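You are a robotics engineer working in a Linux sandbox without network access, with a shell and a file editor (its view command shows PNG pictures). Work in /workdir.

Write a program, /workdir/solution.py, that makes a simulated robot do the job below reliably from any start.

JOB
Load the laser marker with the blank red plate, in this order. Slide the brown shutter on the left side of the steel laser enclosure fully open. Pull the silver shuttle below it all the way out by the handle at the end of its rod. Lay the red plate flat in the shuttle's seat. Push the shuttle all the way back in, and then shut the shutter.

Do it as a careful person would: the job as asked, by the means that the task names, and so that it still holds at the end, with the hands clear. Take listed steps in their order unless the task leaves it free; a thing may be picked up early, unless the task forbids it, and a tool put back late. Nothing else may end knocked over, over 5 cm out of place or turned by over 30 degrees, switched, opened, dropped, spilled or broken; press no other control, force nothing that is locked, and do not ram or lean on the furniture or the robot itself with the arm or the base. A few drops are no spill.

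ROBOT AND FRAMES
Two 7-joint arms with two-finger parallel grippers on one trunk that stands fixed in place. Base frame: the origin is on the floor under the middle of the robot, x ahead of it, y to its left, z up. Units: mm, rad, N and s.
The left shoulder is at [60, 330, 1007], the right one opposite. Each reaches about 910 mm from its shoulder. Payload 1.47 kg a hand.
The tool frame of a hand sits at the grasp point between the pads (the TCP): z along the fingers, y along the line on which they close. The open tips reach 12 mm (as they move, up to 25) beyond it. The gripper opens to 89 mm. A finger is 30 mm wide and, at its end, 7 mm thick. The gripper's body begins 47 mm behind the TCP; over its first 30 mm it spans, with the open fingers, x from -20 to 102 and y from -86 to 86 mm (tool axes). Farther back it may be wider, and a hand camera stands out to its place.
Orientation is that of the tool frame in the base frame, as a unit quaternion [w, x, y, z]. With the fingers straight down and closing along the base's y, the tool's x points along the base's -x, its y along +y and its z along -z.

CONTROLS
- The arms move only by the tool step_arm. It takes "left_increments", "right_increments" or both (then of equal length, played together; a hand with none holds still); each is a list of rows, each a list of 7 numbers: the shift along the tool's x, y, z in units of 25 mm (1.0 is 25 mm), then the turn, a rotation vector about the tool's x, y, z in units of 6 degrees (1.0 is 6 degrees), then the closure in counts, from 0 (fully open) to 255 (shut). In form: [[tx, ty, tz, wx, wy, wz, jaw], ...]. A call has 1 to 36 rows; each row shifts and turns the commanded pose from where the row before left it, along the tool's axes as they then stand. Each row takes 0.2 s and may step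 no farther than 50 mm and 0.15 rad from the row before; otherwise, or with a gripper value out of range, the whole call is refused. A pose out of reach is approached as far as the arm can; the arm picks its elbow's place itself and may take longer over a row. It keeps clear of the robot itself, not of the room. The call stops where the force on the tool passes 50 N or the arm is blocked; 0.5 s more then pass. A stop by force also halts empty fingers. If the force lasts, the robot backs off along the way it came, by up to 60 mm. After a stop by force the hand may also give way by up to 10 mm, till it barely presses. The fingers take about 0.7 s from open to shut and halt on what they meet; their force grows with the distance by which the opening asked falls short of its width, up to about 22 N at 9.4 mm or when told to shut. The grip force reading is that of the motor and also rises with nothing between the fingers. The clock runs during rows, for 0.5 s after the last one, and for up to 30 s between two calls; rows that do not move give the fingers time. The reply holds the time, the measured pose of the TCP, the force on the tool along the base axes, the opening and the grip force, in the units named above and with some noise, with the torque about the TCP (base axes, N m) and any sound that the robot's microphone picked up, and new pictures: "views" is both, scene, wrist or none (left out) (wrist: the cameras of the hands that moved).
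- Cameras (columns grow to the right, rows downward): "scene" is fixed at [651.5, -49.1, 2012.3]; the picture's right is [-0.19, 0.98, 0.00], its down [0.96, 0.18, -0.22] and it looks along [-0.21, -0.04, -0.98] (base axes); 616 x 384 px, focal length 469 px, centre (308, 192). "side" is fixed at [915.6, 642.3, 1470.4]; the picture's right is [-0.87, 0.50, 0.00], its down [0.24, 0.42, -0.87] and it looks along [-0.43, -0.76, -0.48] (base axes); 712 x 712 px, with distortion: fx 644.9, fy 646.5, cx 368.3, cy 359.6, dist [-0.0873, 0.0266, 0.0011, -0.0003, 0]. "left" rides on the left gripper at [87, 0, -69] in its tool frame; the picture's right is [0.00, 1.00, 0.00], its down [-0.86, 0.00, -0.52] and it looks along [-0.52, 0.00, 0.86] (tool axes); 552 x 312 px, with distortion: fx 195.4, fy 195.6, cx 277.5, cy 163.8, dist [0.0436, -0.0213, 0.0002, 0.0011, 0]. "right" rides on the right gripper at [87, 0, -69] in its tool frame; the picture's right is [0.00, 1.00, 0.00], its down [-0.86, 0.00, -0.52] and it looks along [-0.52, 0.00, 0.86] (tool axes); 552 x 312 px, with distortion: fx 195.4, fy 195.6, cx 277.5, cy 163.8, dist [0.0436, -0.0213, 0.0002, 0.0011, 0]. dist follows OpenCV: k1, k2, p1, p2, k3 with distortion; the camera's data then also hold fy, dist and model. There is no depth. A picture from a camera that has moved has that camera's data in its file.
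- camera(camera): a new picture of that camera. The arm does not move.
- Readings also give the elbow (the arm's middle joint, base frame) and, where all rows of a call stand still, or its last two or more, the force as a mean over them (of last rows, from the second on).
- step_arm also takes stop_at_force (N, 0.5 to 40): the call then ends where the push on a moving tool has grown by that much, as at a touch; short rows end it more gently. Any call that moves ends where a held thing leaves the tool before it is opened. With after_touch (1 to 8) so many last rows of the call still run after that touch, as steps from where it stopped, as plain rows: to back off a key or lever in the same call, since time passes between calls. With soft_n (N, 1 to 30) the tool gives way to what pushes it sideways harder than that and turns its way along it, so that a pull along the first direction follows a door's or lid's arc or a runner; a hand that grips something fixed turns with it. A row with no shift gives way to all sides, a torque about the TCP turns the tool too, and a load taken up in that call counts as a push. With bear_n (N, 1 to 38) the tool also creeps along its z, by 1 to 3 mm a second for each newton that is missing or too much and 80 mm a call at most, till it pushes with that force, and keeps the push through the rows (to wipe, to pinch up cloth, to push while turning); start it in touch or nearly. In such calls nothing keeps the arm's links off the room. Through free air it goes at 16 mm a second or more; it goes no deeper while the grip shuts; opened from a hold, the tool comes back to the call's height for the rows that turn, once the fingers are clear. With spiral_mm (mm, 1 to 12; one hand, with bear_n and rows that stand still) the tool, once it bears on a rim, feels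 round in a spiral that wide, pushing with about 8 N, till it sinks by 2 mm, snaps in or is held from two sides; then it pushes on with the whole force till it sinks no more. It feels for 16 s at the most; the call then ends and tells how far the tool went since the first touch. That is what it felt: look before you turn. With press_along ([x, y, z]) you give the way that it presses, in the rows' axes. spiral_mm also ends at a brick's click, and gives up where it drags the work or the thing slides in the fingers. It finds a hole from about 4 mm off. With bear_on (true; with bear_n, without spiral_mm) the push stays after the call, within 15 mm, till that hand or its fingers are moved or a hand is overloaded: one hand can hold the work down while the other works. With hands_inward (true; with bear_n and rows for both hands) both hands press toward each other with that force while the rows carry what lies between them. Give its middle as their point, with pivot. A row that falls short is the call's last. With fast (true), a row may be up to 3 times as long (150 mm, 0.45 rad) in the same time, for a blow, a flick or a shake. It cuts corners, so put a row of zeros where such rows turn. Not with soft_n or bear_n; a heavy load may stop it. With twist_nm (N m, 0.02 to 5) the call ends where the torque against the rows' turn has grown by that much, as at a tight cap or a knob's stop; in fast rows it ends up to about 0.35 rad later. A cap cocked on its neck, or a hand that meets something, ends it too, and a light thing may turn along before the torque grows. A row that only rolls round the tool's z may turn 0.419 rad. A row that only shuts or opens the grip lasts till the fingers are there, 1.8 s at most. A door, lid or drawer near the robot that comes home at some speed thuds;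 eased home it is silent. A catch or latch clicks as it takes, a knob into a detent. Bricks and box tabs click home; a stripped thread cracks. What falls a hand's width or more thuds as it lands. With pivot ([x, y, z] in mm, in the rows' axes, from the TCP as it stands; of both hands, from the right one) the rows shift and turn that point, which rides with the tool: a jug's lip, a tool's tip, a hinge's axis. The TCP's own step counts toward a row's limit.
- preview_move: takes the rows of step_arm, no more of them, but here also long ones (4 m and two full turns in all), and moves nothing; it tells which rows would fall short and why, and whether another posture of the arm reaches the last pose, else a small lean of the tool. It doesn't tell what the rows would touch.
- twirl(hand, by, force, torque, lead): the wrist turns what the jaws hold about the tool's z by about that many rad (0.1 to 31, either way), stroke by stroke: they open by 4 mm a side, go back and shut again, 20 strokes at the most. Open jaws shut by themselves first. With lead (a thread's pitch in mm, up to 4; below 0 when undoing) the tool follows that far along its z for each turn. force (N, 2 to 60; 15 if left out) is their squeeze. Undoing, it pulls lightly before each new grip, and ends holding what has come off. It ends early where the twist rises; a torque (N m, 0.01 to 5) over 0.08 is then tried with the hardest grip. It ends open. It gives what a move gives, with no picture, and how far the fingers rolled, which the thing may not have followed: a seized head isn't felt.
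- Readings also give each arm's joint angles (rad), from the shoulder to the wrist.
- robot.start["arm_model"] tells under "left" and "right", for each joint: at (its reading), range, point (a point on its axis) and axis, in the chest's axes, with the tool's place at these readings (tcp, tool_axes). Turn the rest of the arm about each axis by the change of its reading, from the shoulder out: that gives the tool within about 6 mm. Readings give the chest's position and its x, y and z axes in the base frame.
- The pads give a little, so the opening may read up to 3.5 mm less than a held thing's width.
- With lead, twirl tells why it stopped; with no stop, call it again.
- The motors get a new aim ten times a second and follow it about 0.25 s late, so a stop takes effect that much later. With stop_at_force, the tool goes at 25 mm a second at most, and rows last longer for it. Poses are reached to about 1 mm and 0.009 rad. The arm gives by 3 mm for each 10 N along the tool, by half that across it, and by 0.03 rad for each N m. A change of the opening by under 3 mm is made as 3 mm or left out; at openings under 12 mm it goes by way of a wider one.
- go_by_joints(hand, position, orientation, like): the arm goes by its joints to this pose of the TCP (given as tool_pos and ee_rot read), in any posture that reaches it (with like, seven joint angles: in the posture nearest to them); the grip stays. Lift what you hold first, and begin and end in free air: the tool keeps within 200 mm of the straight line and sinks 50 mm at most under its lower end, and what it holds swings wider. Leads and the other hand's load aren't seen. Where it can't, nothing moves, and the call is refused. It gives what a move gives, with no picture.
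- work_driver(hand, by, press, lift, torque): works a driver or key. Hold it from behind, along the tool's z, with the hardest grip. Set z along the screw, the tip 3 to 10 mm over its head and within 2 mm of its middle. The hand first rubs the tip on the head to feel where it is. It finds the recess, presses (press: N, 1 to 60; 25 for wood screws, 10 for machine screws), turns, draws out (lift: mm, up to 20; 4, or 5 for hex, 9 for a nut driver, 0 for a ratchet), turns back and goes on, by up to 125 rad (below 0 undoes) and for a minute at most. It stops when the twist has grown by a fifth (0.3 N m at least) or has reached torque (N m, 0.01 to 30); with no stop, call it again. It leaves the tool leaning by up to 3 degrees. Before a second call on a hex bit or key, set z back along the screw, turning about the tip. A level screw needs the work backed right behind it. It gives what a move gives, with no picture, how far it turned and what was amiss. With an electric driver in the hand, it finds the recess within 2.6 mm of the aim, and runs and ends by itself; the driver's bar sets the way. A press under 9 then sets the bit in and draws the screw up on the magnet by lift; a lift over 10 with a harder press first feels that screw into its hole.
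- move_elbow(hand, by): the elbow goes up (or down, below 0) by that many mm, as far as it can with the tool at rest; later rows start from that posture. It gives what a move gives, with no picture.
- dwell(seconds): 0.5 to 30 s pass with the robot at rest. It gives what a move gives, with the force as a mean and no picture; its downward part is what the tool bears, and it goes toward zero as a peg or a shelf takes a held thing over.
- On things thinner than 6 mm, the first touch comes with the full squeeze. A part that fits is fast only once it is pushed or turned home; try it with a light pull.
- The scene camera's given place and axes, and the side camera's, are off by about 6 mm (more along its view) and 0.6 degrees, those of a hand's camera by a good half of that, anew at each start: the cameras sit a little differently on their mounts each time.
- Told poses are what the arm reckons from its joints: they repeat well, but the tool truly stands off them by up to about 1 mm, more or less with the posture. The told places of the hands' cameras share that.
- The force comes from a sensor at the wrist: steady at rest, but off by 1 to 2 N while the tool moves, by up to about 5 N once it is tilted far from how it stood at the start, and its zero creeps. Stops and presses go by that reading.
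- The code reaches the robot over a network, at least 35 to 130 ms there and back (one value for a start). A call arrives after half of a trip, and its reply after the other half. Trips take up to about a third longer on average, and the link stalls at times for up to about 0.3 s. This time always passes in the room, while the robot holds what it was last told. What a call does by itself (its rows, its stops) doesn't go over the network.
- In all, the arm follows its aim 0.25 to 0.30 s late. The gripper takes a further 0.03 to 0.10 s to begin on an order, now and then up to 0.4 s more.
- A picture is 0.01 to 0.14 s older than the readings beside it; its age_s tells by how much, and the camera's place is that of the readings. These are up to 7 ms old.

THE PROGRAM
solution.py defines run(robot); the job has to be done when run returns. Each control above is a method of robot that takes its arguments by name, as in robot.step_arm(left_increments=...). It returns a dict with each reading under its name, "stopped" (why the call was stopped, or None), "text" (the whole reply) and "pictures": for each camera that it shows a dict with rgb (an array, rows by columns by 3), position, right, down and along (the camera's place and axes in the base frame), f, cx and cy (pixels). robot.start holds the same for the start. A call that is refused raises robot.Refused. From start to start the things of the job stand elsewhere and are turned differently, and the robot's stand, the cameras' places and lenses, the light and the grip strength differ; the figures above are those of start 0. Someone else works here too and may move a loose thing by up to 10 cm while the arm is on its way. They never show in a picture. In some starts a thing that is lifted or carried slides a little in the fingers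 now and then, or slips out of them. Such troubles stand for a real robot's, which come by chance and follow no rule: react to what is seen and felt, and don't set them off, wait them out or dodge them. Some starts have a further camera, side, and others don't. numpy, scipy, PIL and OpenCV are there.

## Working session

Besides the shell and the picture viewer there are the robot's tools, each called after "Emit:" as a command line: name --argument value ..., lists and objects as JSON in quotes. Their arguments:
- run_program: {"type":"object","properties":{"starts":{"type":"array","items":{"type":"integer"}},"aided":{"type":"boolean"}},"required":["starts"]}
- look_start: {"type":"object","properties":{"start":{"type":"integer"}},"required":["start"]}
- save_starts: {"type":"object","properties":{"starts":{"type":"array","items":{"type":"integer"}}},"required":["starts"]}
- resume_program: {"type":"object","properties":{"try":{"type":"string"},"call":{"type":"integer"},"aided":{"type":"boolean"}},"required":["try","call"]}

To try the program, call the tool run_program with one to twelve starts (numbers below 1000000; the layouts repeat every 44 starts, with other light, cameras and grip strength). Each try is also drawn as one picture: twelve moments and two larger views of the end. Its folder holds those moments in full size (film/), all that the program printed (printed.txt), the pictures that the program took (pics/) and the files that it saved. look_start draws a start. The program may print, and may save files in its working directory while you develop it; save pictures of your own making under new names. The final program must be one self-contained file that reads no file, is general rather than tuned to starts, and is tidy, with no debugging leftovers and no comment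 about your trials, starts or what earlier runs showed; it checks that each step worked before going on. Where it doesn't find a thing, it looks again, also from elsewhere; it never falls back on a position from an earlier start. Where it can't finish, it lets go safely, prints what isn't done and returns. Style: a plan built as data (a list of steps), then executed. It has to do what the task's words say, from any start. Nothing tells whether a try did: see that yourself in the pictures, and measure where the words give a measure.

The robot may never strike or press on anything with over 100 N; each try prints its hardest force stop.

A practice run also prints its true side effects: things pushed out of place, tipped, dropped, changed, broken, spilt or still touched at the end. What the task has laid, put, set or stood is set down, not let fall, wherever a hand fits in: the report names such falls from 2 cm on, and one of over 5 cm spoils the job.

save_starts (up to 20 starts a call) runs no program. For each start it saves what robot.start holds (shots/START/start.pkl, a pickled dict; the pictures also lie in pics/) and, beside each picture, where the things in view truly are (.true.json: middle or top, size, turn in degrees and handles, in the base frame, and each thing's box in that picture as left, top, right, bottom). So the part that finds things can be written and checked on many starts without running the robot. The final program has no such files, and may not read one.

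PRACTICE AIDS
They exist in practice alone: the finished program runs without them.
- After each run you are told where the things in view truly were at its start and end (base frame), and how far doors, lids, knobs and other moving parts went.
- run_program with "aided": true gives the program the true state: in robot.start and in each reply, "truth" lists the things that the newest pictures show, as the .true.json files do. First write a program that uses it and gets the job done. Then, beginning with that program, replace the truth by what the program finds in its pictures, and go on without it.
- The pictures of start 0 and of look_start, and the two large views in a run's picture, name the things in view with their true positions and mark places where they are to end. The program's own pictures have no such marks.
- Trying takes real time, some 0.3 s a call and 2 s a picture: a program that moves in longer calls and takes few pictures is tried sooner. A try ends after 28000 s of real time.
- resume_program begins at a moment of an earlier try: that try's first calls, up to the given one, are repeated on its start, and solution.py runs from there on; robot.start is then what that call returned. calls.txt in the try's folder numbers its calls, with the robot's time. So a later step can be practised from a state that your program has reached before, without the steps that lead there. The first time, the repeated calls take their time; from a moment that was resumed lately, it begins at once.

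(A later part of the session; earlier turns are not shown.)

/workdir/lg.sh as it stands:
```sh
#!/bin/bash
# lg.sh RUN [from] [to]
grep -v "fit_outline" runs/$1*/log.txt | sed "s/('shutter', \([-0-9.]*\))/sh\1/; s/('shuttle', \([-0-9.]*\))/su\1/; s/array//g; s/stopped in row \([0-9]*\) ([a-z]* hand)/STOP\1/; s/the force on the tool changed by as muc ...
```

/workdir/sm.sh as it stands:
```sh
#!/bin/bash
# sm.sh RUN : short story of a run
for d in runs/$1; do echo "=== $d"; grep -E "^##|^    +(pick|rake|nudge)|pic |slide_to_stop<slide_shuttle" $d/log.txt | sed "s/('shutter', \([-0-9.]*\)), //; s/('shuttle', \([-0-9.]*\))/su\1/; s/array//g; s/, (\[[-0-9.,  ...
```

Emit:
run_program --starts '[67,69,70,73,74,75,76,77,78,80,81,82]'

```text
start 67: the program ran to its end; ended at 290 s after 153 calls; force stops 0; side effects: none; picture: runs/026_start67/film.png
truly, at the start (base frame, mm): laser shutter middle [714.0, -331.0, 999.0], slid to -0.0 (shut 0.0, open 100.0); marking shuttle middle [711.0, -384.0, 948.0], slid to 0.0 (shut 0.0, open 150.0); blank plate middle [751.0, 142.0, 901.0], turned 112.0 degrees
truly, at the end (base frame, mm): laser shutter middle [714.0, -331.0, 999.0], slid to -0.0 (shut 0.0, open 100.0); marking shuttle middle [711.0, -384.0, 948.0], slid to -0.0 (shut 0.0, open 150.0); blank plate middle [711.0, -420.0, 955.0], turned 90.0 degrees
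truly, parts that move: laser shutter slides from 0 (shut) to 100 (open) mm: -0 at the start, -0 to 100 on the way, -0 at the end; marking shuttle slides from 0 (shut) to 150 (open) mm: 0 at the start, 0 to 149.3 on the way, -0 at the end
find the laser marker
have the red plate within reach
  the plate left the fingers
slide the shutter fully open
pull the shuttle all the way out
lay the red plate flat in the seat
push the shuttle all the way in
shut the shutter
take the hands clear
The laser marker is loaded.

start 69: the program ran to its end; ended at 204 s after 105 calls; force stops 0; side effects: none; picture: runs/026_start69/film.png
truly, at the start (base frame, mm): laser shutter middle [614.0, -431.0, 999.0], slid to -0.0 (shut 0.0, open 100.0); marking shuttle middle [611.0, -484.0, 948.0], slid to 0.0 (shut 0.0, open 150.0); blank plate middle [654.0, -189.0, 901.0], turned 95.0 degrees
truly, at the end (base frame, mm): laser shutter middle [614.0, -431.0, 999.0], slid to -0.0 (shut 0.0, open 100.0); marking shuttle middle [611.0, -484.0, 948.0], slid to -0.0 (shut 0.0, open 150.0); blank plate middle [612.0, -520.0, 955.0], turned 91.0 degrees
truly, parts that move: laser shutter slides from 0 (shut) to 100 (open) mm: -0 at the start, -0 to 100 on the way, -0 at the end; marking shuttle slides from 0 (shut) to 150 (open) mm: 0 at the start, 0 to 150 on the way, -0 at the end
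find the laser marker
have the red plate within reach
slide the shutter fully open
pull the shuttle all the way out
lay the red plate flat in the seat
push the shuttle all the way in
shut the shutter
take the hands clear
The laser marker is loaded.

start 70: the program ran to its end; ended at 227 s after 113 calls; force stops 0; side effects: none; picture: runs/026_start70/film.png
truly, at the start (base frame, mm): laser shutter middle [564.0, -381.0, 999.0], slid to -0.0 (shut 0.0, open 100.0); marking shuttle middle [561.0, -434.0, 948.0], slid to 0.0 (shut 0.0, open 150.0); blank plate middle [591.0, 143.0, 901.0], turned -65.0 degrees; electric screwdriver middle [825.0, -69.0, 1102.0], turned -90.0 degrees; blank plate middle [560.0, 276.0, 901.0], turned -90.0 degrees
truly, at the end (base frame, mm): laser shutter middle [564.0, -381.0, 999.0], slid to -0.0 (shut 0.0, open 100.0); marking shuttle middle [561.0, -434.0, 948.0], slid to -0.0 (shut 0.0, open 150.0); blank plate middle [561.0, -470.0, 955.0], turned -90.0 degrees
truly, parts that move: laser shutter slides from 0 (shut) to 100 (open) mm: -0 at the start, -0 to 100 on the way, -0 at the end; marking shuttle slides from 0 (shut) to 150 (open) mm: 0 at the start, 0 to 150 on the way, -0 at the end
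find the laser marker
have the red plate within reach
slide the shutter fully open
pull the shuttle all the way out
lay the red plate flat in the seat
push the shuttle all the way in
shut the shutter
take the hands clear
The laser marker is loaded.

start 73: the program ran to its end; ended at 176 s after 85 calls; force stops 0; side effects: none; picture: runs/026_start73/film.png
truly, at the start (base frame, mm): laser shutter middle [614.0, -331.0, 999.0], slid to -0.0 (shut 0.0, open 100.0); marking shuttle middle [611.0, -384.0, 948.0], slid to 0.0 (shut 0.0, open 150.0); blank plate middle [563.0, -65.0, 901.0], turned 85.0 degrees; electric screwdriver middle [875.0, -19.0, 1102.0], turned -90.0 degrees; blank plate middle [733.0, 190.0, 901.0], turned -90.0 degrees
truly, at the end (base frame, mm): laser shutter middle [614.0, -331.0, 999.0], slid to -0.0 (shut 0.0, open 100.0); marking shuttle middle [611.0, -384.0, 948.0], slid to 0.0 (shut 0.0, open 150.0); blank plate middle [610.0, -419.0, 955.0], turned 91.0 degrees
truly, parts that move: laser shutter slides from 0 (shut) to 100 (open) mm: -0 at the start, -0 to 100 on the way, -0 at the end; marking shuttle slides from 0 (shut) to 150 (open) mm: 0 at the start, 0 to 150 on the way, 0 at the end
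find the laser marker
have the red plate within reach
slide the shutter fully open
pull the shuttle all the way out
lay the red plate flat in the seat
push the shuttle all the way in
shut the shutter
take the hands clear
The laser marker is loaded.

start 74: the program ran to its end; ended at 255 s after 126 calls; force stops 0; side effects: none; picture: runs/026_start74/film.png
truly, at the start (base frame, mm): laser shutter middle [714.0, -331.0, 999.0], slid to -0.0 (shut 0.0, open 100.0); marking shuttle middle [711.0, -384.0, 948.0], slid to 0.0 (shut 0.0, open 150.0); blank plate middle [831.0, -24.0, 901.0], turned -30.0 degrees
truly, at the end (base frame, mm): laser shutter middle [714.0, -331.0, 999.0], slid to -0.0 (shut 0.0, open 100.0); marking shuttle middle [711.0, -384.0, 948.0], slid to -0.0 (shut 0.0, open 150.0); blank plate middle [711.0, -421.0, 955.0], turned -89.0 degrees
truly, parts that move: laser shutter slides from 0 (shut) to 100 (open) mm: -0 at the start, -0 to 100 on the way, -0 at the end; marking shuttle slides from 0 (shut) to 150 (open) mm: 0 at the start, 0 to 149.6 on the way, -0 at the end
find the laser marker
have the red plate within reach
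slide the shutter fully open
pull the shuttle all the way out
lay the red plate flat in the seat
push the shuttle all the way in
shut the shutter
take the hands clear
The laser marker is loaded.

start 75: the program ran to its end; ended at 187 s after 89 calls; force stops 0; side effects: none; picture: runs/026_start75/film.png
truly, at the start (base frame, mm): laser shutter middle [564.0, -381.0, 999.0], slid to -0.0 (shut 0.0, open 100.0); marking shuttle middle [561.0, -434.0, 948.0], slid to 0.0 (shut 0.0, open 150.0); blank plate middle [483.0, -171.0, 901.0], turned 176.0 degrees; blank plate middle [560.0, 62.0, 901.0], turned -90.0 degrees
truly, at the end (base frame, mm): laser shutter middle [564.0, -381.0, 999.0], slid to -0.0 (shut 0.0, open 100.0); marking shuttle middle [561.0, -434.0, 948.0], slid to -0.0 (shut 0.0, open 150.0); blank plate middle [561.0, -470.0, 955.0], turned -90.0 degrees
truly, parts that move: laser shutter slides from 0 (shut) to 100 (open) mm: -0 at the start, -0 to 100 on the way, -0 at the end; marking shuttle slides from 0 (shut) to 150 (open) mm: 0 at the start, 0 to 150 on the way, -0 at the end
find the laser marker
have the red plate within reach
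slide the shutter fully open
pull the shuttle all the way out
lay the red plate flat in the seat
push the shuttle all the way in
shut the shutter
take the hands clear
The laser marker is loaded.

start 76: the program ran to its end; ended at 235 s after 118 calls; force stops 0; side effects: none; picture: runs/026_start76/film.png
truly, at the start (base frame, mm): laser shutter middle [664.0, -281.0, 999.0], slid to -0.0 (shut 0.0, open 100.0); marking shuttle middle [661.0, -334.0, 948.0], slid to 0.0 (shut 0.0, open 150.0); blank plate middle [867.0, 338.0, 901.0], turned -154.0 degrees
truly, at the end (base frame, mm): laser shutter middle [664.0, -281.0, 999.0], slid to -0.0 (shut 0.0, open 100.0); marking shuttle middle [661.0, -334.0, 948.0], slid to -0.0 (shut 0.0, open 150.0); blank plate middle [661.0, -371.0, 955.0], turned 90.0 degrees
truly, parts that move: laser shutter slides from 0 (shut) to 100 (open) mm: -0 at the start, -0 to 99.8 on the way, -0 at the end; marking shuttle slides from 0 (shut) to 150 (open) mm: 0 at the start, 0 to 150 on the way, -0 at the end
find the laser marker
have the red plate within reach
slide the shutter fully open
pull the shuttle all the way out
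lay the red plate flat in the seat
push the shuttle all the way in
shut the shutter
take the hands clear
The laser marker is loaded.

start 77: the program ran to its end; ended at 245 s after 125 calls; force stops 0; side effects: none; picture: runs/026_start77/film.png
truly, at the start (base frame, mm): laser shutter middle [564.0, -381.0, 999.0], slid to -0.0 (shut 0.0, open 100.0); marking shuttle middle [561.0, -434.0, 948.0], slid to 0.0 (shut 0.0, open 150.0); blank plate middle [711.0, -64.0, 901.0], turned 109.0 degrees; blank plate middle [560.0, 14.0, 901.0], turned -90.0 degrees
truly, at the end (base frame, mm): laser shutter middle [564.0, -381.0, 999.0], slid to -0.0 (shut 0.0, open 100.0); marking shuttle middle [561.0, -434.0, 948.0], slid to -0.0 (shut 0.0, open 150.0); blank plate middle [562.0, -470.0, 955.0], turned 90.0 degrees; shuttle seat top [561.0, -470.0, 954.0], turned -90.0 degrees
truly, parts that move: laser shutter slides from 0 (shut) to 100 (open) mm: -0 at the start, -0 to 100 on the way, -0 at the end; marking shuttle slides from 0 (shut) to 150 (open) mm: 0 at the start, 0 to 149.9 on the way, -0 at the end
find the laser marker
have the red plate within reach
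slide the shutter fully open
pull the shuttle all the way out
lay the red plate flat in the seat
  the plate lies 15 mm from where it was expected
push the shuttle all the way in
shut the shutter
take the hands clear
The laser marker is loaded.

start 78: the program ran to its end; ended at 197 s after 93 calls; force stops 0; side effects: none; picture: runs/026_start78/film.png
truly, at the start (base frame, mm): laser shutter middle [714.0, -331.0, 999.0], slid to -0.0 (shut 0.0, open 100.0); marking shuttle middle [711.0, -384.0, 948.0], slid to 0.0 (shut 0.0, open 150.0); blank plate middle [651.0, -29.0, 901.0], turned -140.0 degrees; blank plate middle [603.0, 190.0, 901.0], turned -90.0 degrees
truly, at the end (base frame, mm): laser shutter middle [714.0, -331.0, 999.0], slid to -0.0 (shut 0.0, open 100.0); marking shuttle middle [711.0, -384.0, 948.0], slid to -0.0 (shut 0.0, open 150.0); blank plate middle [711.0, -420.0, 955.0], turned 91.0 degrees
truly, parts that move: laser shutter slides from 0 (shut) to 100 (open) mm: -0 at the start, -0 to 100 on the way, -0 at the end; marking shuttle slides from 0 (shut) to 150 (open) mm: 0 at the start, 0 to 150 on the way, -0 at the end
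find the laser marker
have the red plate within reach
slide the shutter fully open
pull the shuttle all the way out
lay the red plate flat in the seat
push the shuttle all the way in
shut the shutter
take the hands clear
The laser marker is loaded.

start 80: the program ran to its end; ended at 215 s after 110 calls; force stops 0; side effects: none; picture: runs/026_start80/film.png
truly, at the start (base frame, mm): laser shutter middle [664.0, -381.0, 999.0], slid to -0.0 (shut 0.0, open 100.0); marking shuttle middle [661.0, -434.0, 948.0], slid to 0.0 (shut 0.0, open 150.0); blank plate middle [680.0, -61.0, 901.0], turned 5.0 degrees; blank plate middle [660.0, 179.0, 901.0], turned -90.0 degrees
truly, at the end (base frame, mm): laser shutter middle [664.0, -381.0, 999.0], slid to -0.0 (shut 0.0, open 100.0); marking shuttle middle [661.0, -434.0, 948.0], slid to -0.0 (shut 0.0, open 150.0); blank plate middle [661.0, -469.0, 955.0], turned -90.0 degrees
truly, parts that move: laser shutter slides from 0 (shut) to 100 (open) mm: -0 at the start, -0 to 100 on the way, -0 at the end; marking shuttle slides from 0 (shut) to 150 (open) mm: 0 at the start, 0 to 150 on the way, -0 at the end
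find the laser marker
have the red plate within reach
slide the shutter fully open
pull the shuttle all the way out
lay the red plate flat in the seat
  the plate lies 71 mm from where it was expected
push the shuttle all the way in
shut the shutter
take the hands clear
The laser marker is loaded.

start 81: the program ran to its end; ended at 211 s after 113 calls; force stops 0; side effects: none; picture: runs/026_start81/film.png
truly, at the start (base frame, mm): laser shutter middle [564.0, -381.0, 999.0], slid to -0.0 (shut 0.0, open 100.0); marking shuttle middle [561.0, -434.0, 948.0], slid to 0.0 (shut 0.0, open 150.0); blank plate middle [580.0, -139.0, 901.0], turned -24.0 degrees; electric screwdriver middle [825.0, -69.0, 1102.0], turned -90.0 degrees; blank plate middle [670.0, 140.0, 901.0], turned -90.0 degrees
truly, at the end (base frame, mm): laser shutter middle [564.0, -381.0, 999.0], slid to -0.0 (shut 0.0, open 100.0); marking shuttle middle [561.0, -434.0, 948.0], slid to -0.0 (shut 0.0, open 150.0); blank plate middle [561.0, -469.0, 955.0], turned -90.0 degrees
truly, parts that move: laser shutter slides from 0 (shut) to 100 (open) mm: -0 at the start, -0 to 100 on the way, -0 at the end; marking shuttle slides from 0 (shut) to 150 (open) mm: 0 at the start, 0 to 150 on the way, -0 at the end
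find the laser marker
have the red plate within reach
slide the shutter fully open
pull the shuttle all the way out
lay the red plate flat in the seat
  the plate lies 58 mm from where it was expected
push the shuttle all the way in
shut the shutter
take the hands clear
The laser marker is loaded.

start 82: the program ran to its end; ended at 231 s after 118 calls; force stops 0; side effects: none; picture: runs/026_start82/film.png
truly, at the start (base frame, mm): laser shutter middle [614.0, -331.0, 999.0], slid to -0.0 (shut 0.0, open 100.0); marking shuttle middle [611.0, -384.0, 948.0], slid to 0.0 (shut 0.0, open 150.0); blank plate middle [743.0, 223.0, 901.0], turned 117.0 degrees; electric screwdriver middle [875.0, -19.0, 1102.0], turned -90.0 degrees; blank plate middle [610.0, 254.0, 901.0], turned -90.0 degrees
truly, at the end (base frame, mm): laser shutter middle [614.0, -331.0, 999.0], slid to -0.0 (shut 0.0, open 100.0); marking shuttle middle [611.0, -384.0, 948.0], slid to -0.0 (shut 0.0, open 150.0); blank plate middle [611.0, -420.0, 955.0], turned 90.0 degrees
truly, parts that move: laser shutter slides from 0 (shut) to 100 (open) mm: -0 at the start, -0 to 100 on the way, -0 at the end; marking shuttle slides from 0 (shut) to 150 (open) mm: 0 at the start, 0 to 150 on the way, -0 at the end
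find the laser marker
have the red plate within reach
slide the shutter fully open
pull the shuttle all the way out
lay the red plate flat in the seat
push the shuttle all the way in
shut the shutter
take the hands clear
The laser marker is loaded.
```

View /workdir/runs/026_start67/film.png

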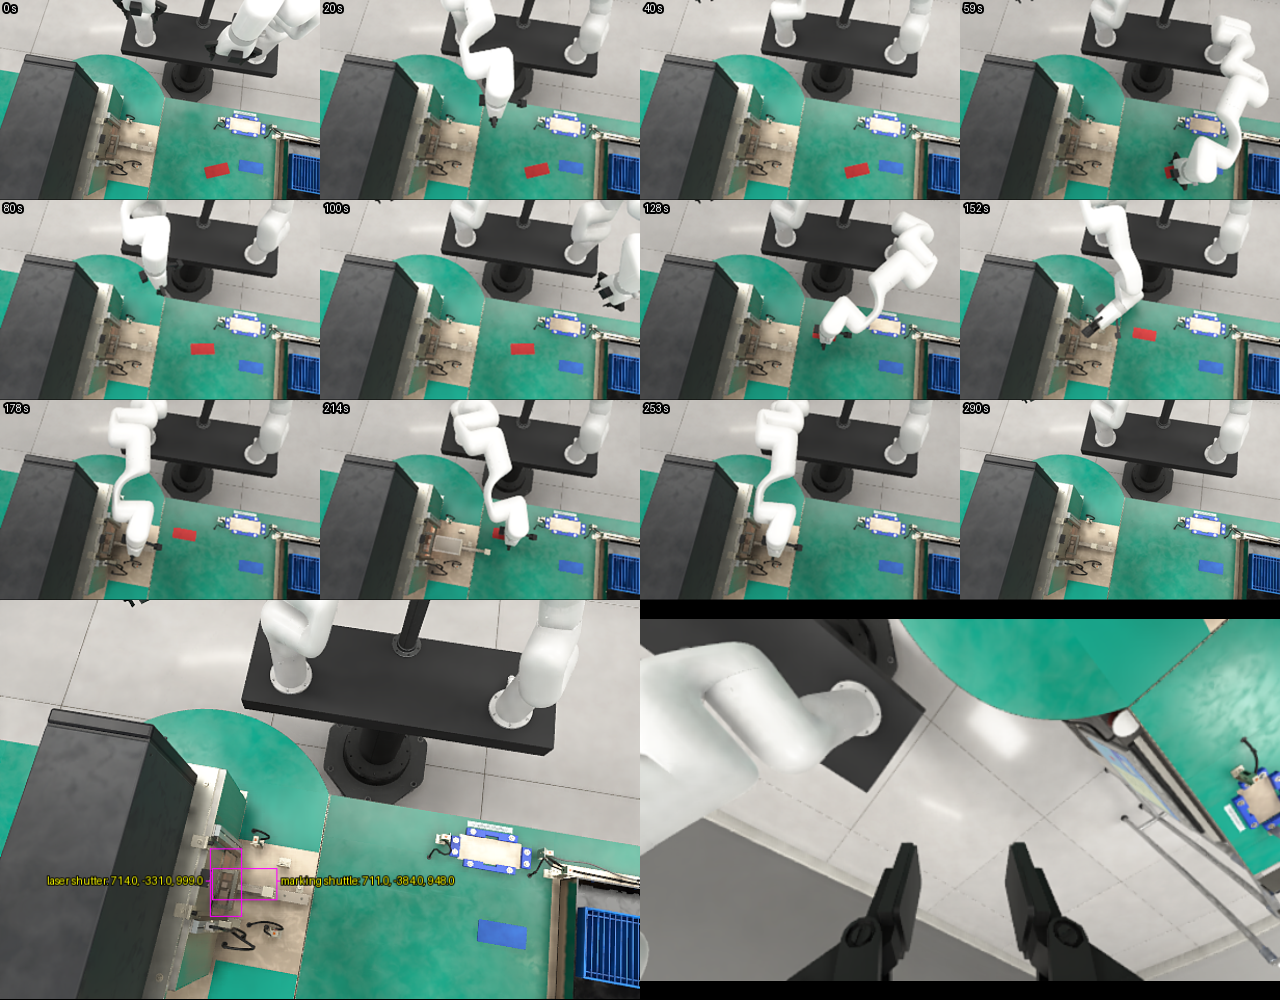

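```bash
cd /workdir && ./sm.sh 025_start1 | tail -40; ./sm.sh 025_start41 | head -90
```

```text
=== runs/025_start1
## DROP at row 12.0 [-46. 77. 972.] after 1
## the plate left the fingers
      truth [su149.8, ([-49.4, 72.6, 932.0], 121.0, 34)
 pick right (-1, 0, 44) (([-50.1, 71.1, 932.7]), ([ 34.6, -1. , -58.8]))
## the fingers missed the plate
      truth [su149.8, ([-44.4, 71.7, 933.0], 122.0, 35)
 pick right (-1, 10, 44) (([-45.6, 70.5, 932.3]), ([ 34.6, 0.1, -58. ]))
## a finger landed on something
 pick right (1, 0, 55) (([-43.8, 68.6, 934.4]), ([ 34.9, -0.3, -58. ]))
      truth [su149.9, ([-139.9, 210.6, 901.0], 120.0, 0)
213.8 r feel<slide_to_stop<slide_shuttle 1 [ 0.5 146.5 985.7] q [ 0.47 0.36 -0.23 1.53 -0.04 1.29 -1.31] F [0.98 1.41 0.5 ] w 21.7 room -5/155 
218.0 r feel<slide_to_stop<slide_shuttle 29 [ 0.2 152.1 985.5] q [ 0.48 0.37 -0.23 1.52 -0.04 1.3 -1.29] F [ 0.71 -0.99 0.3 ] w 21.7 room -5/159 stopp
 pick right (-1, 0, 22) (([-140. , 209.7, 903. ]), ([ 0. , 0. , -59.8]))
      truth [su150.0, ([-139.9, 210.6, 901.0], 120.0, 0)
## the fingers missed the plate
      truth [su150.0, ([-122.0, 220.8, 901.0], 118.0, 0)
 pick right (1, 0, 22) (([-121.6, 218.5, 903. ]), ([ 0. , 0. , 117.5]))
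## DROP at row 15.0 [-28. 53. 973.] after 4
## the plate left the fingers
      truth [su150.0, ([-38.0, 38.8, 907.0], 91.0, 18)
289.4 r feel<slide_to_stop<slide_shuttle 16 [ 1.4 9.9 984.9] q [ 0.45 0.29 -0.47 1.66 0.02 1.22 -1.58] F [6.08 1.57 1.3 ] w 21.7 room 1/55 
294.5 r feel<slide_to_stop<slide_shuttle 29 [ 1.4 1.4 984.9] q [ 0.43 0.29 -0.47 1.66 0.02 1.22 -1.6 ] F [ 4.6 -0.25 0.3 ] w 21.7 room 1/49 stopped in
## no hand can get at the plate
      truth [su0.0, ([-38.0, 38.8, 907.0], 91.0, 18)
## no hand can get at the plate
## no hand can get at the plate
## no hand can get at the plate
## no hand can get at the plate
## no hand can get at the plate
## no hand can get at the plate
## no hand can get at the plate
## no hand can get at the plate
## no hand can get at the plate
## no hand can get at the plate
## no hand can get at the plate
## no hand can get at the plate
## STUCK
=== runs/025_start41
## DROP at row 10.0 [-55. 85. 972.] after 1
## the plate left the fingers
      truth [su149.9, ([-68.5, 87.1, 907.0], 125.0, 5)
 pick right (-1, 0, 32) (([-66.2, 84. , 903. ]), ([ 0. , 0. , -55.1]))
## DROP at row 13.0 [-42. 69. 972.] after 1
## the plate left the fingers
      truth [su149.9, ([-54.4, 60.1, 935.0], 110.0, 37)
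 pick right (1, 0, 55) (([-53.5, 60.5, 936.3]), ([ 37.7, -1.6, -70. ]))
      truth [su149.8, ([-98.8, 209.0, 901.0], 90.0, 0)
211.8 r feel<slide_to_stop<slide_shuttle 1 [ 0.6 146.8 984.6] q [ 0.7 0.15 -0.51 1.83 -0.05 1.2 -1.36] F [0.7 1.1 0.2] w 21.4 room -5/160 
215.8 r feel<slide_to_stop<slide_shuttle 29 [ 0.6 151.9 984.7] q [ 0.7 0.16 -0.5 1.82 -0.05 1.21 -1.35] F [ 1.2 -0.6 0.4] w 21.4 room -5/161 stopped i
 pick right (-1, 0, 22) (([-98.9, 210. , 903. ]), ([ 0. , 0. , -90.1]))
      truth [su150.0, ([-98.8, 209.0, 901.0], 90.0, 0)
## DROP at row 16.0 [-21. 45. 973.] after 1
## the plate left the fingers
      truth [su149.9, ([-39.3, 40.2, 907.0], 93.0, 17)
265.2 r feel<slide_to_stop<slide_shuttle 17 [ 0.8 7.6 985. ] q [ 0.35 0.1 -0.42 1.88 -0.08 1.16 -1.61] F [4.99 1.81 0. ] w 21.4 room 1/56 
269.4 r feel<slide_to_stop<slide_shuttle 29 [ 0.6 1. 985. ] q [ 0.33 0.1 -0.42 1.88 -0.08 1.16 -1.62] F [ 4.89 1.71 -0.5 ] w 21.4 room 1/51 stopped in
## no hand can get at the plate
      truth [su-0.0, ([-39.3, 40.2, 907.0], 93.0, 17)
 pick right (-1, 10, 55) (([-40.3, 40.5, 909.8]), ([ 1.6, 16.9, -87.6]))
## the fingers missed the plate
      truth [su-0.0, ([-39.3, 40.2, 907.0], 91.0, 18)]
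 pick right (-1, 10, 55) (([-39.9, 40.8, 910.3]), ([ 0.1, 21.5, -88.7]))
      truth [su-0.0, ([-39.3, 40.2, 907.0], 91.0, 18)
## the fingers missed the plate
      truth [su-0.0, ([-38.3, 40.2, 907.0], 90.0, 18)]
## no hand can get at the plate
 pick right (-1, 20, 55) (([-40.9, 42. , 913.8]), ([ -0.4, 29.6, -90. ]))
      truth [su-0.0, ([-38.3, 40.2, 907.0], 90.0, 18)
## the plate lies 15 mm from where it was expected
## no hand can get at the plate
## no hand can get at the plate
## no hand can get at the plate
## no hand can get at the plate
## no hand can get at the plate
## no hand can get at the plate
## no hand can get at the plate
## no hand can get at the plate
## STUCK
```

```bash
cd /workdir && grep -c "missed" runs/02[0-6]_*/log.txt | grep -v ":0" ; grep -n "missed" runs/025_start1/log.txt; W=200 ./lg.sh 025_start1/ | grep -B9 "missed" | grep -v "fit_plate\|poses_from" | cut -c1-200
```

```text
runs/020_start42/log.txt:1
runs/024_start7/log.txt:3
runs/025_start1/log.txt:2
runs/025_start10/log.txt:1
runs/025_start2/log.txt:2
runs/025_start21/log.txt:1
runs/025_start34/log.txt:2
runs/025_start41/log.txt:2
runs/025_start43/log.txt:3
runs/025_start7/log.txt:8
128:##   the fingers missed the plate
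262:##   the fingers missed the plategrep: runs/025_start1/*/log.txt: No such file or directory
```

```bash
cd /workdir && for r in 025_start7 025_start43 025_start2 025_start10 025_start21 025_start34; do ./sm.sh $r | grep -v "slide_to_stop\|left the fingers" | cut -c1-110 | uniq | head -34; done
```

```text
=== runs/025_start7
## DROP at row 10.7 [-52. 80. 972.] after 4
      truth [su149.8, ([-63.4, 79.6, 906.0], 119.0, 11)
 pick right (1, 0, 55) (([-60.6, 77.3, 903. ]), ([ 0. , 0. , 119.4]))
## the fingers missed the plate
      truth [su149.8, ([-56.4, 80.6, 907.0], 111.0, 12)
 pick right (-1, 0, 22) (([-56. , 80.8, 907.4]), ([ 0.4, 14. , -68.7]))
      truth [su150.0, ([-56.4, 80.6, 907.0], 111.0, 12)
## the fingers missed the plate
      truth [su150.0, ([-54.4, 81.6, 907.0], 110.0, 13)
 pick right (-1, 0, 22) (([-53.8, 81.7, 907.6]), ([ 0.4, 14.4, -70.5]))
## the fingers missed the plate
      truth [su150.0, ([-51.4, 81.7, 907.0], 106.0, 13)
 pick right (1, 0, -18) (([-51.3, 81.5, 907.2]), ([ 0. , 14.3, -73.9]))
## the fingers missed the plate
      truth [su150.0, ([-44.4, 82.7, 907.0], 99.0, 14)
 pick right (1, 0, 44) (([-44.2, 85.2, 903. ]), ([ 0. , 0. , 98.8]))
      truth [su-0.0, ([-44.4, 82.7, 907.0], 99.0, 14)
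## the fingers missed the plate
      truth [su-0.0, ([-38.4, 81.7, 908.0], 89.0, 15)
 pick right (-1, 0, 44) (([-38.3, 81.3, 909.3]), ([ 0.4, 18.3, -90.5]))
## the fingers missed the plate
      truth [su-0.0, ([-36.4, 80.7, 908.0], 88.0, 7)
 pick right (1, 0, 55) (([-33.3, 75.3, 903. ]), ([ 0. , 0. , 89.7]))
      truth [su-0.0, ([-110.8, 158.3, 901.0], 115.0, 0)
 pick right (-1, 0, 22) (([-110.8, 157.9, 903. ]), ([ 0. , 0. , 114.7]))
      truth [su150.0, ([-110.8, 158.3, 901.0], 115.0, 0)
## DROP at row 13.7 [-36. 63. 973.] after 9
      truth [su149.9, ([-43.3, 58.7, 936.0], -60.0, 40)
 pick right (1, 0, 55) (([-43.8, 60.3, 938.4]), ([ 40.4, -3. , -60.3]))
## the fingers missed the plate
      truth [su149.9, ([-44.4, 71.7, 932.0], -64.0, 34)
 pick left (1, 10, 55) (([-43.3, 74.9, 930.9]), ([ 32.8, 0.2, -62.1]))
## the fingers missed the plate
=== runs/025_start43
## DROP at row 10.3 [-58. 87. 973.] after 1
      truth [su150.0, ([-51.0, 88.9, 913.0], -63.0, 14)
 pick right (-1, 0, 44) (([-49.9, 89.1, 915.1]), ([ 6.3, 12.5, -62.7]))
## the fingers missed the plate
      truth [su150.0, ([-59.0, 81.9, 907.0], -66.0, 12)]
 pick right (-1, 0, 22) (([-58.1, 81.6, 908.2]), ([ -0.5, 13.4, -66.3]))
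      truth [su150.0, ([-59.0, 81.9, 907.0], -66.0, 12)
## the fingers missed the plate
      truth [su150.0, ([-56.0, 82.9, 907.0], -70.0, 13)
 pick right (-1, 0, 22) (([-55.1, 82.7, 907.8]), ([ -0.6, 14.5, -69.8]))
## the plate lies 2 mm from where it was expected
 pick right (1, 0, -18) (([-53.8, 82.7, 908.4]), ([ -0.1, 12.9, -69.5]))
## a finger landed on something
 pick right (-1, -10, 18) (([-56.7, 84.6, 907.5]), ([ 0. , 13.9, -69.8]))
## the plate lies 4 mm from where it was expected
 pick right (1, -10, 0) (([-53.9, 82.5, 908.3]), ([ -0.3, 12.8, -69.6]))
      truth [su150.0, ([-97.9, 169.0, 901.0], -60.0, 0)
 pick right (-1, 0, 22) (([-98.8, 170. , 903. ]), ([ 0., 0., -60.]))
## DROP at row 13.3 [-35. 60. 971.] after 6
      truth [su150.0, ([-45.0, 50.9, 938.0], -66.0, 44)
 pick right (1, 0, 55) (([-44.7, 53. , 939.9]), ([ 44.3, 1.2, -65.5]))
      truth [su150.0, ([-45.0, 50.9, 938.0], -66.0, 44)]
      truth [su150.0, ([-137.9, 169.0, 901.0], -60.0, 0)
 pick right (-1, 0, 22) (([-139.3, 170.5, 903. ]), ([ 0. , 0. , -60.1]))
## DROP at row 16.3 [-16. 38. 972.] after 1
      truth [su150.0, ([-44.0, 48.9, 940.0], -58.0, 47)
 pick right (-1, 0, 22) (([-44.5, 50.8, 942.3]), ([ 44.4, 6.4, -57.2]))
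## the plate lies 0 mm from where it was expected
 pick left (1, 0, 44) (([-42.2, 49.4, 942.2]), ([ 46.2, 2.2, -57.9]))
      truth [su150.0, ([-44.0, 48.9, 940.0], -58.0, 47)]
## the fingers missed the plate
      truth [su149.9, ([-40.0, 38.9, 907.0], -89.0, 18)]
## no hand can get at the plate
=== runs/025_start2
## DROP at row 11.7 [-46. 72. 972.] after 1
      truth [su150.0, ([-47.1, 70.6, 932.0], 125.0, 34)
 pick right (-1, 0, 32) (([-47.8, 71.2, 933.9]), ([ 35.2, -0.7, -55.3]))
## DROP at row 14.7 [-25. 50. 972.] after 1
      truth [su150.0, ([-40.0, 48.6, 940.0], 123.0, 49)
 pick right (1, 0, 44) (([-40. , 49.5, 942.2]), ([ 48.4, 0.1, -57.1]))
## the fingers missed the plate
      truth [su149.8, ([-53.0, 50.5, 937.0], 110.0, 53)
 pick right (1, 20, 32) (([-54.6, 48.5, 938.1]), ([-20.6, -45.3, 109.9]))
## the fingers missed the plate
      truth [su149.9, ([-51.0, 48.5, 936.0], 105.0, 54)
 pick right (-1, -10, 18) (([-54.2, 49.9, 938.7]), ([ 20.6, 47.2, -76.6]))
      truth [su149.9, ([-101.6, 209.4, 901.0], 120.0, 0)
 pick right (1, 0, 22) (([-101.3, 209.3, 903. ]), ([ 0. , 0. , 119.7]))
      truth [su150.0, ([-101.6, 209.4, 901.0], 120.0, 0)
## DROP at row 17.7 [ -8. 28. 972.] after 3
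      truth [su150.0, ([-13.0, 29.7, 958.0], 129.0, 0)
 pick right (-1, 0, 22) (([-11.8, 28.1, 958.1]), ([ -0.3, 0.1, -51.5]))
      truth [su149.9, ([2.3, -30.3, 955.0], 90.0, 0)
=== runs/025_start10
## DROP at row 9.7 [-61. 93. 972.] after 1
      truth [su150.0, ([-61.6, 94.6, 912.0], -58.0, 12)
 pick right (-1, 0, 22) (([-61.6, 94.4, 914.5]), ([ 6. , 12.1, -57.5]))
      truth [su150.0, ([-61.6, 94.6, 912.0], -58.0, 12)]
      truth [su150.0, ([-61.6, 94.6, 912.0], -58.0, 12)
## DROP at row 12.7 [-43. 71. 971.] after 1
      truth [su149.9, ([-53.6, 64.6, 933.0], -63.0, 35)]
 pick right (1, 0, 55) (([-53. , 66.1, 933.9]), ([ 34.8, -1.6, -63.4]))
      truth [su150.0, ([-139.0, 208.3, 901.0], -60.0, 0)
 pick right (-1, 0, 22) (([-139.8, 209.4, 903. ]), ([ 0. , 0. , -60.2]))
## DROP at row 15.7 [-24. 49. 972.] after 1
      truth [su149.8, ([-46.5, 47.6, 939.0], -68.0, 47)]
 pick right (1, 0, 55) (([-47.3, 49.6, 942. ]), ([ 48.1, -0. , -67.3]))
## the fingers missed the plate
      truth [su149.8, ([-58.5, 53.6, 935.0], -84.0, 37)]
 pick right (-1, 0, 22) (([-59.7, 55.7, 937.5]), ([ 32.2, 16.7, -83.9]))
      truth [su150.0, ([-59.5, 53.6, 936.0], -86.0, 38)]
## the plate lies 3 mm from where it was expected
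 pick right (1, 0, 22) (([-60.2, 56. , 937.8]), ([ 34.7, 12.6, -86.3]))
      truth [su150.0, ([-60.5, 51.6, 932.0], -89.0, 33)]
## the plate lies 8 mm from where it was expected
 pick right (1, 10, 55) (([-61.1, 53.5, 931. ]), ([ 33. , 0.1, -89.3]))
      truth [su150.0
 pick right (-1, 0, 22) (([-100.6, 170. , 903. ]), ([ 0. , 0. , -89.9]))
      truth [su150.0, ([-99.9, 168.5, 901.0], -90.0, 0)
      truth [su150.0, ([-115.8, 155.4, 901.0], -52.0, 0)
 pick right (1, 0, 22) (([-115.1, 155.8, 903. ]), ([ 0. , 0. , 127.6]))
## DROP at row 18.7 [ -7. 26. 970.] after 5
      truth [su150.0, ([-9.5, 26.7, 958.0], -54.0, 0)]
 nudge (([ -7.7, 25.8, 957.1]), ([ -0.1, 0.4, -53.6]))
      truth [su149.8, ([-0.4, -4.3, 958.0], -82.0, 0)]
 nudge (([ 0. , -6.2, 957.9]), ([ 0.1, -1. , -82. ]))
      truth [su150.0, ([-0.4, -4.3, 958.0], -82.0, 0)]
=== runs/025_start21
## DROP at row 10.3 [-53. 83. 973.] after 1
      truth [su149.8, ([-61.1, 76.2, 907.0], -61.0, 12)
 pick right (-1, 0, 22) (([-60. , 74.8, 907.2]), ([ -0.1, 11.9, -60.8]))
## DROP at row 13.3 [-35. 62. 971.] after 1
      truth [su149.8, ([-44.1, 57.2, 937.0], -61.0, 41)
 pick right (-1, 0, 22) (([-45.5, 58.7, 941.3]), ([ 40.6, 10.4, -60.3]))
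      truth [su150.0, ([-46.1, 56.2, 937.0], -64.0, 41)
## the plate lies 4 mm from where it was expected
 pick right (1, 0, 55) (([-47.4, 58. , 939. ]), ([ 40.9, 4.5, -64.3]))
## the fingers missed the plate
      truth [su150.0, ([-33.2, 83.3, 938.0], -51.0, 37)
 pick right (-1, 0, 22) (([-31.7, 85. , 937.4]), ([ 33.4, 14.2, -50.2]))
      truth [su150.0, ([-35.2, 84.3, 937.0], -50.0, 37)
## DROP at row 16.3 [-20. 43. 973.] after 3
      truth [su150.0, ([-35.1, 46.3, 944.0], -54.0, 56)
 pick right (1, 0, 32) (([-35.3, 47.9, 946.8]), ([ 56.1, -0.4, -53.4]))
      truth [su150.0, ([-37.1, 46.3, 944.0], -58.0, 54)
      truth [su149.8, ([-112.4, 159.0, 901.0], 123.0, 0)
 pick right (1, 0, 22) (([-111. , 159.1, 903. ]), ([ 0. , 0. , 123.1]))
      truth [su150.0, ([-112.4, 159.0, 901.0], 123.0, 0)
      truth [su150.0, ([-100.3, 138.1, 901.0], 131.0, 0)
 pick right (1, 0, 22) (([-99.3, 137.9, 903. ]), ([ 0. , 0. , 130.7]))
      truth [su150.0, ([-85.3, 120.1, 901.0], 131.0, 0)
 pick right (1, 0, 22) (([-84.9, 120. , 903. ]), ([ 0. , 0. , 130.9]))
## DROP at row 19.3 [ -3. 15. 971.] after 4
      truth [su150.0, ([-5.0, 16.4, 958.0], 117.0, 0)
 nudge (([ -3.6, 13. , 958.3]), ([ -0.4, 1.3, -62.9]))
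      truth [su149.8, ([-0.9, -2.6, 958.0], 101.0, 0)
 nudge (([ 0.5, -4.3, 958.3]), ([ -0.2, -0.6, -78.6]))
      truth [su150.0, ([-0.9, -2.6, 958.0], 101.0, 0)
      truth [su150.0, ([0.1, -17.6, 958.0], 96.0, 0)
 nudge (([ 1.2, -19.5, 958.8]), ([ 0.1, 0.6, 95.8]))
      truth [su149.8, ([1.2, -28.6, 957.0], 93.0, 3)
=== runs/025_start34
## DROP at row 11.1 [-50. 75. 972.] after 2
      truth [su146.7, ([-57.8, 69.3, 930.0], 122.0, 32)
 pick right (-1, 0, 44) (([-58.2, 70.8, 933.2]), ([ 32.4, -6.2, -58.4]))
## the fingers missed the plate
      truth [su146.5, ([-59.8, 64.3, 931.0], 124.0, 33)
 pick right (-1, 0, 22) (([-61.6, 64.3, 931.4]), ([ 32.4, 0. , -56.3]))
      truth [su147.3, ([-60.8, 65.3, 931.0], 124.0, 33)
      truth [su147.4, ([-115.0, 139.2, 901.0], 132.0, 0)
 pick right (1, 0, 22) (([-114.3, 139. , 903. ]), ([ 0. , 0. , 132.2]))
      truth [su144.9, ([-115.0, 139.2, 901.0], 132.0, 0)
      truth [su144.9, ([-125.0, 138.2, 901.0], 134.0, 0)
 pick right (1, 0, 22) (([-124.8, 138.5, 903. ]), ([ 0. , 0. , 133.8]))
      truth [su146.3, ([-125.0, 138.2, 901.0], 134.0, 0)
## DROP at row 14.1 [-31. 53. 973.] after 4
      truth [su146.0, ([-39.7, 48.4, 939.0], 115.0, 46)
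 pick right (1, 0, 44) (([-40. , 49.1, 941. ]), ([ 46.3, -0.5, -65. ]))
## the fingers missed the plate
      truth [su149.9, ([-37.8, 60.4, 936.0], 108.0, 40)
 pick right (1, 10, 55) (([-37. , 61.1, 936.3]), ([ 39.9, -0.1, -72.8]))
      truth [su149.9, ([-139.1, 169.1, 901.0], 121.0, 0)
 pick right (-1, 0, 22) (([-140. , 170.5, 903. ]), ([ 0., 0., -59.]))
      truth [su147.0, ([-139.1, 169.1, 901.0], 121.0, 0)
## DROP at row 17.1 [-11. 30. 971.] after 2
      truth [su147.0, ([-15.7, 30.4, 958.0], 133.0, 0)
 pick right (-1, 0, 22) (([-14.3, 29.3, 958.9]), ([ -0.2, 0.2, -46.6]))
      truth [su146.7, ([0.5, -32.5, 955.0], 91.0, 0)
```

```bash
cd /workdir && for r in 025_start1 020_start42 025_start7; do echo "== $r"; grep -v "fit_plate\|poses_from\|fit_outline" runs/$r/log.txt | sed 's/ q \[[^]]*\]//; s/array//g; s/  */ /g' | grep -B7 "missed" | cut -c1-190 | head -45; done
```

```text
== 025_start1
 pic 12 right see_plate<come_down_on<pick_plate [('shutter', 99.5), ('shuttle', 149.8), ([-49.4, 72.6, 932.0], 121.0, 34), ([-3.7, 366.2, 901.0], -90.0, 0)]
128.6 r move<come_down_on<pick_plate 3 [-73.5 110.2 933.4] F [ 0.2 -0.1 0.5] w 65.7 room 8/135 
 pic 13 right see_plate<come_down_on<pick_plate [('shutter', 99.5), ('shuttle', 149.8), ([-49.4, 72.6, 932.0], 121.0, 34), ([-3.7, 366.2, 901.0], -90.0, 0)]
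130.0 r move<come_down_on<pick_plate 1 [-73.5 110.4 933.7] F [0. 0. 0.5] w 65.7 room 8/136 
133.4 r feel<pick_plate<pick_plate 16 [-73.1 109.8 924.3] F [ 0.1 -0.2 0.8] w 66.0 room -0/129 stopped in row 14 (right hand): the force on the tool changed by as much as 
134.3 r move<pick_plate<pick_plate 1 [-73.5 109.7 926.3] F [0. 0. 0.] w 65.7 room 3/131 
136.2 r grip<pick_plate<pick_plate 2 [-74. 110.6 927.7] F [-1.4 0.18 4.4 ] w 0.0 room -0/132 
## the fingers missed the plate
--
 pic 22 right see_plate<come_down_on<pick_plate [('shutter', 99.5), ('shuttle', 150.0), ([-139.9, 210.6, 901.0], 120.0, 0), ([-3.7, 366.2, 901.0], -90.0, 0)]
228.7 r move<come_down_on<pick_plate 3 [-150. 227.2 931.4] F [0.3 0.2 0.6] w 66.0 room 11/174 
 pic 23 right see_plate<come_down_on<pick_plate [('shutter', 99.5), ('shuttle', 150.0), ([-139.9, 210.6, 901.0], 120.0, 0), ([-3.7, 366.2, 901.0], -90.0, 0)]
230.0 r move<come_down_on<pick_plate 1 [-149.8 226.1 931.4] F [0.5 0.01 0.5 ] w 66.3 room 11/173 
233.6 r feel<pick_plate<pick_plate 17 [-149.3 226. 919. ] F [ 0.3 -0.1 1. ] w 66.3 room -1/164 stopped in row 15 (right hand): the force on the tool changed by as much as 
234.5 r move<pick_plate<pick_plate 1 [-149.4 226. 921.5] F [0.2 0.1 0.3] w 66.3 room 1/166 
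236.0 r grip<pick_plate<pick_plate 2 [-147.2 227.2 927.1] F [0.4 0.2 0. ] w 0.0 room 1/170 stopped in row 2 (right hand): the held thing left the tool; the commanded 
## the fingers missed the plate
== 020_start42
 pic 12 right see_plate<come_down_on<pick_plate [('shutter', 99.4), ('shuttle', 150.0), ([-98.9, 209.7, 901.0], 150.0, 0), ([149.3, 431.6, 901.0], -90.0, 0)]
130.7 r move<come_down_on<pick_plate 3 [-117.1 220.7 930.9] F [0. 0. 0.1] w 66.5 room 10/151 
 pic 13 right see_plate<come_down_on<pick_plate [('shutter', 99.4), ('shuttle', 150.0), ([-98.9, 209.7, 901.0], 150.0, 0), ([149.3, 431.6, 901.0], -90.0, 0)]
131.7 r move<come_down_on<pick_plate 1 [-117.4 220.7 930.7] F [0. 0. 0.1] w 66.5 room 10/151 
135.1 r feel<pick_plate<pick_plate 17 [-117.4 220.5 919.7] F [-0.1 -0.1 0.9] w 66.5 room -1/142 stopped in row 14 (right hand): the force on the tool changed by as much as 
136.0 r move<pick_plate<pick_plate 1 [-117.3 220.4 921.6] F [ 0. -0.1 -0.1] w 66.5 room 2/144 
137.8 r grip<pick_plate<pick_plate 2 [-116.3 220.8 926.8] F [-0.39 -2.3 6.7 ] w 0.0 room 0/147 
## the fingers missed the plate
== 025_start7
 pic 23 right see_plate<come_down_on<pick_plate [('shutter', 99.4), ('shuttle', 149.8), ([-63.4, 79.6, 906.0], 119.0, 11), ([-49.3, 430.7, 901.0], -90.0, 0)]
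189.3 r move<come_down_on<pick_plate 3 [-92.7 122.6 933.9] F [-0.5 -0.4 0.4] w 65.6 room 7/85 
 pic 24 right see_plate<come_down_on<pick_plate [('shutter', 99.4), ('shuttle', 149.8), ([-63.4, 79.6, 906.0], 119.0, 11), ([-49.3, 430.7, 901.0], -90.0, 0)]
190.5 r move<come_down_on<pick_plate 1 [-92.6 122.5 934.2] F [ 0.3 -0.2 0.6] w 65.6 room 7/84 
193.2 r feel<pick_plate<pick_plate 17 [-92.4 122.9 927.3] F [ 0. -0.4 0.9] w 66.0 room 1/83 stopped in row 10 (right hand): the force on the tool changed by as much as 
194.0 r move<pick_plate<pick_plate 1 [-92.5 122.7 929.3] F [0.2 0.1 0.4] w 65.6 room 3/83 
195.6 r grip<pick_plate<pick_plate 2 [-92.7 122.5 929.7] F [0.7 0.3 1. ] w 0.0 room 4/83 
## the fingers missed the plate
--
 pic 26 right see_plate<come_down_on<pick_plate [('shutter', 99.4), ('shuttle', 150.0), ([-56.4, 80.6, 907.0], 111.0, 12), ([-49.3, 430.7, 901.0], -90.0, 0)]
224.9 r move<come_down_on<pick_plate 3 [-67.4 98.2 934.4] F [0.1 0.3 0.2] w 66.0 room 6/69 
 pic 27 right see_plate<come_down_on<pick_plate [('shutter', 99.4), ('shuttle', 150.0), ([-56.4, 80.6, 907.0], 111.0, 12), ([-49.3, 430.7, 901.0], -90.0, 0)]
226.1 r move<come_down_on<pick_plate 1 [-67.4 98.2 934.9] F [ 0.2 -0.1 0.6] w 66.0 room 4/70 
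228.9 r feel<pick_plate<pick_plate 17 [-66.3 98.2 927. ] F [0.5 0.2 0.9] w 66.0 room -0/68 stopped in row 11 (right hand): the force on the tool changed by as much as 
229.8 r move<pick_plate<pick_plate 1 [-66.8 98.3 929.6] F [ 0.1 -0.2 0.2] w 66.0 room 2/68 
231.7 r grip<pick_plate<pick_plate 2 [-66.6 98.2 932. ] F [-0.7 -0.3 5.2] w 0.0 room 6/69 
## the fingers missed the plate
--
 pic 29 right see_plate<come_down_on<pick_plate [('shutter', 99.4), ('shuttle', 150.0), ([-54.4, 81.6, 907.0], 110.0, 13), ([-49.3, 430.7, 901.0], -90.0, 0)]
261.3 r move<come_down_on<pick_plate 3 [-64. 99.4 934.9] F [ 0.2 -0.2 1. ] w 66.0 room 4/70 
 pic 30 right see_plate<come_down_on<pick_plate [('shutter', 99.4), ('shuttle', 150.0), ([-54.4, 81.6, 907.0], 110.0, 13), ([-49.3, 430.7, 901.0], -90.0, 0)]
262.4 r move<come_down_on<pick_plate 1 [-64.4 99.6 936. ] F [0.2 0.1 1. ] w 66.0 room 3/71 
265.2 r feel<pick_plate<pick_plate 17 [-64.5 100.5 927.3] F [ 0. -0.1 1. ] w 66.0 room -0/70 stopped in row 11 (right hand): the force on the tool changed by as much as 
266.0 r move<pick_plate<pick_plate 1 [-64.2 100.5 929.8] F [ 0.3 -0.2 0.9] w 66.0 room 2/70 
268.0 r grip<pick_plate<pick_plate 2 [-63.2 100.4 932.1] F [-0.6 0.4 5.1] w 0.0 room 6/70 
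## the fingers missed the plate
--
 pic 32 right see_plate<come_down_on<pick_plate [('shutter', 99.4), ('shuttle', 150.0), ([-51.4, 81.7, 907.0], 106.0, 13), ([-49.3, 430.7, 901.0], -90.0, 0)]
287.0 r move<come_down_on<pick_plate 3 [-62.2 98.4 935.3] F [-0. 0.2 0.4] w 66.0 room 6/70 
 pic 33 right see_plate<come_down_on<pick_plate [('shutter', 99.4), ('shuttle', 150.0), ([-51.4, 81.7, 907.0], 106.0, 13), ([-49.3, 430.7, 901.0], -90.0, 0)]
288.2 r move<come_down_on<pick_plate 1 [-62.4 98.4 935.4] F [ 0. -0.1 0.9] w 66.0 room 7/70 
290.7 r feel<pick_plate<pick_plate 17 [-61.7 98.5 928.4] F [0.2 0.3 1.7] w 66.0 room -0/69 stopped in row 10 (right hand): the force on the tool changed by as much as 
291.5 r move<pick_plate<pick_plate 1 [-61.8 98.5 930.5] F [ 0.2 -0.1 0.5] w 66.0 room 2/69 
293.1 r grip<pick_plate<pick_plate 2 [-61.7 98.3 931.2] F [-0.1 -0.3 1.1] w 0.0 room 6/69 
## the fingers missed the plate
--
335.3 r traverse<travel<come_down_on 4 [-71.4 119.8 967. ] F [0.3 0.1 0.3] w 66.0 room 36/99 
337.2 r move<come_down_on<pick_plate 3 [-55.5 124. 937.5] F [0.2 0.4 0.2] w 66.0 room 8/91 
 pic 36 right see_plate<come_down_on<pick_plate [('shutter', 99.4), ('shuttle', -0.0), ([-44.4, 82.7, 907.0], 99.0, 14), ([-49.3, 430.7, 901.0], -90.0, 0)]
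338.4 r move<come_down_on<pick_plate 1 [-55.6 124.1 937.7] F [0.1 0.2 0.6] w 66.0 room 10/93 
341.6 r feel<pick_plate<pick_plate 17 [-55.3 124.2 928.4] F [0.4 0.3 1.4] w 66.0 room 0/91 stopped in row 13 (right hand): the force on the tool changed by as much as 
342.5 r move<pick_plate<pick_plate 1 [-55.5 124. 930.6] F [0.4 0.2 0.4] w 66.0 room 1/91 
344.1 r grip<pick_plate<pick_plate 2 [-55.2 123.8 931.1] F [-0.1 0.3 1.4] w 0.0 room 5/90 
## the fingers missed the plate
--
```

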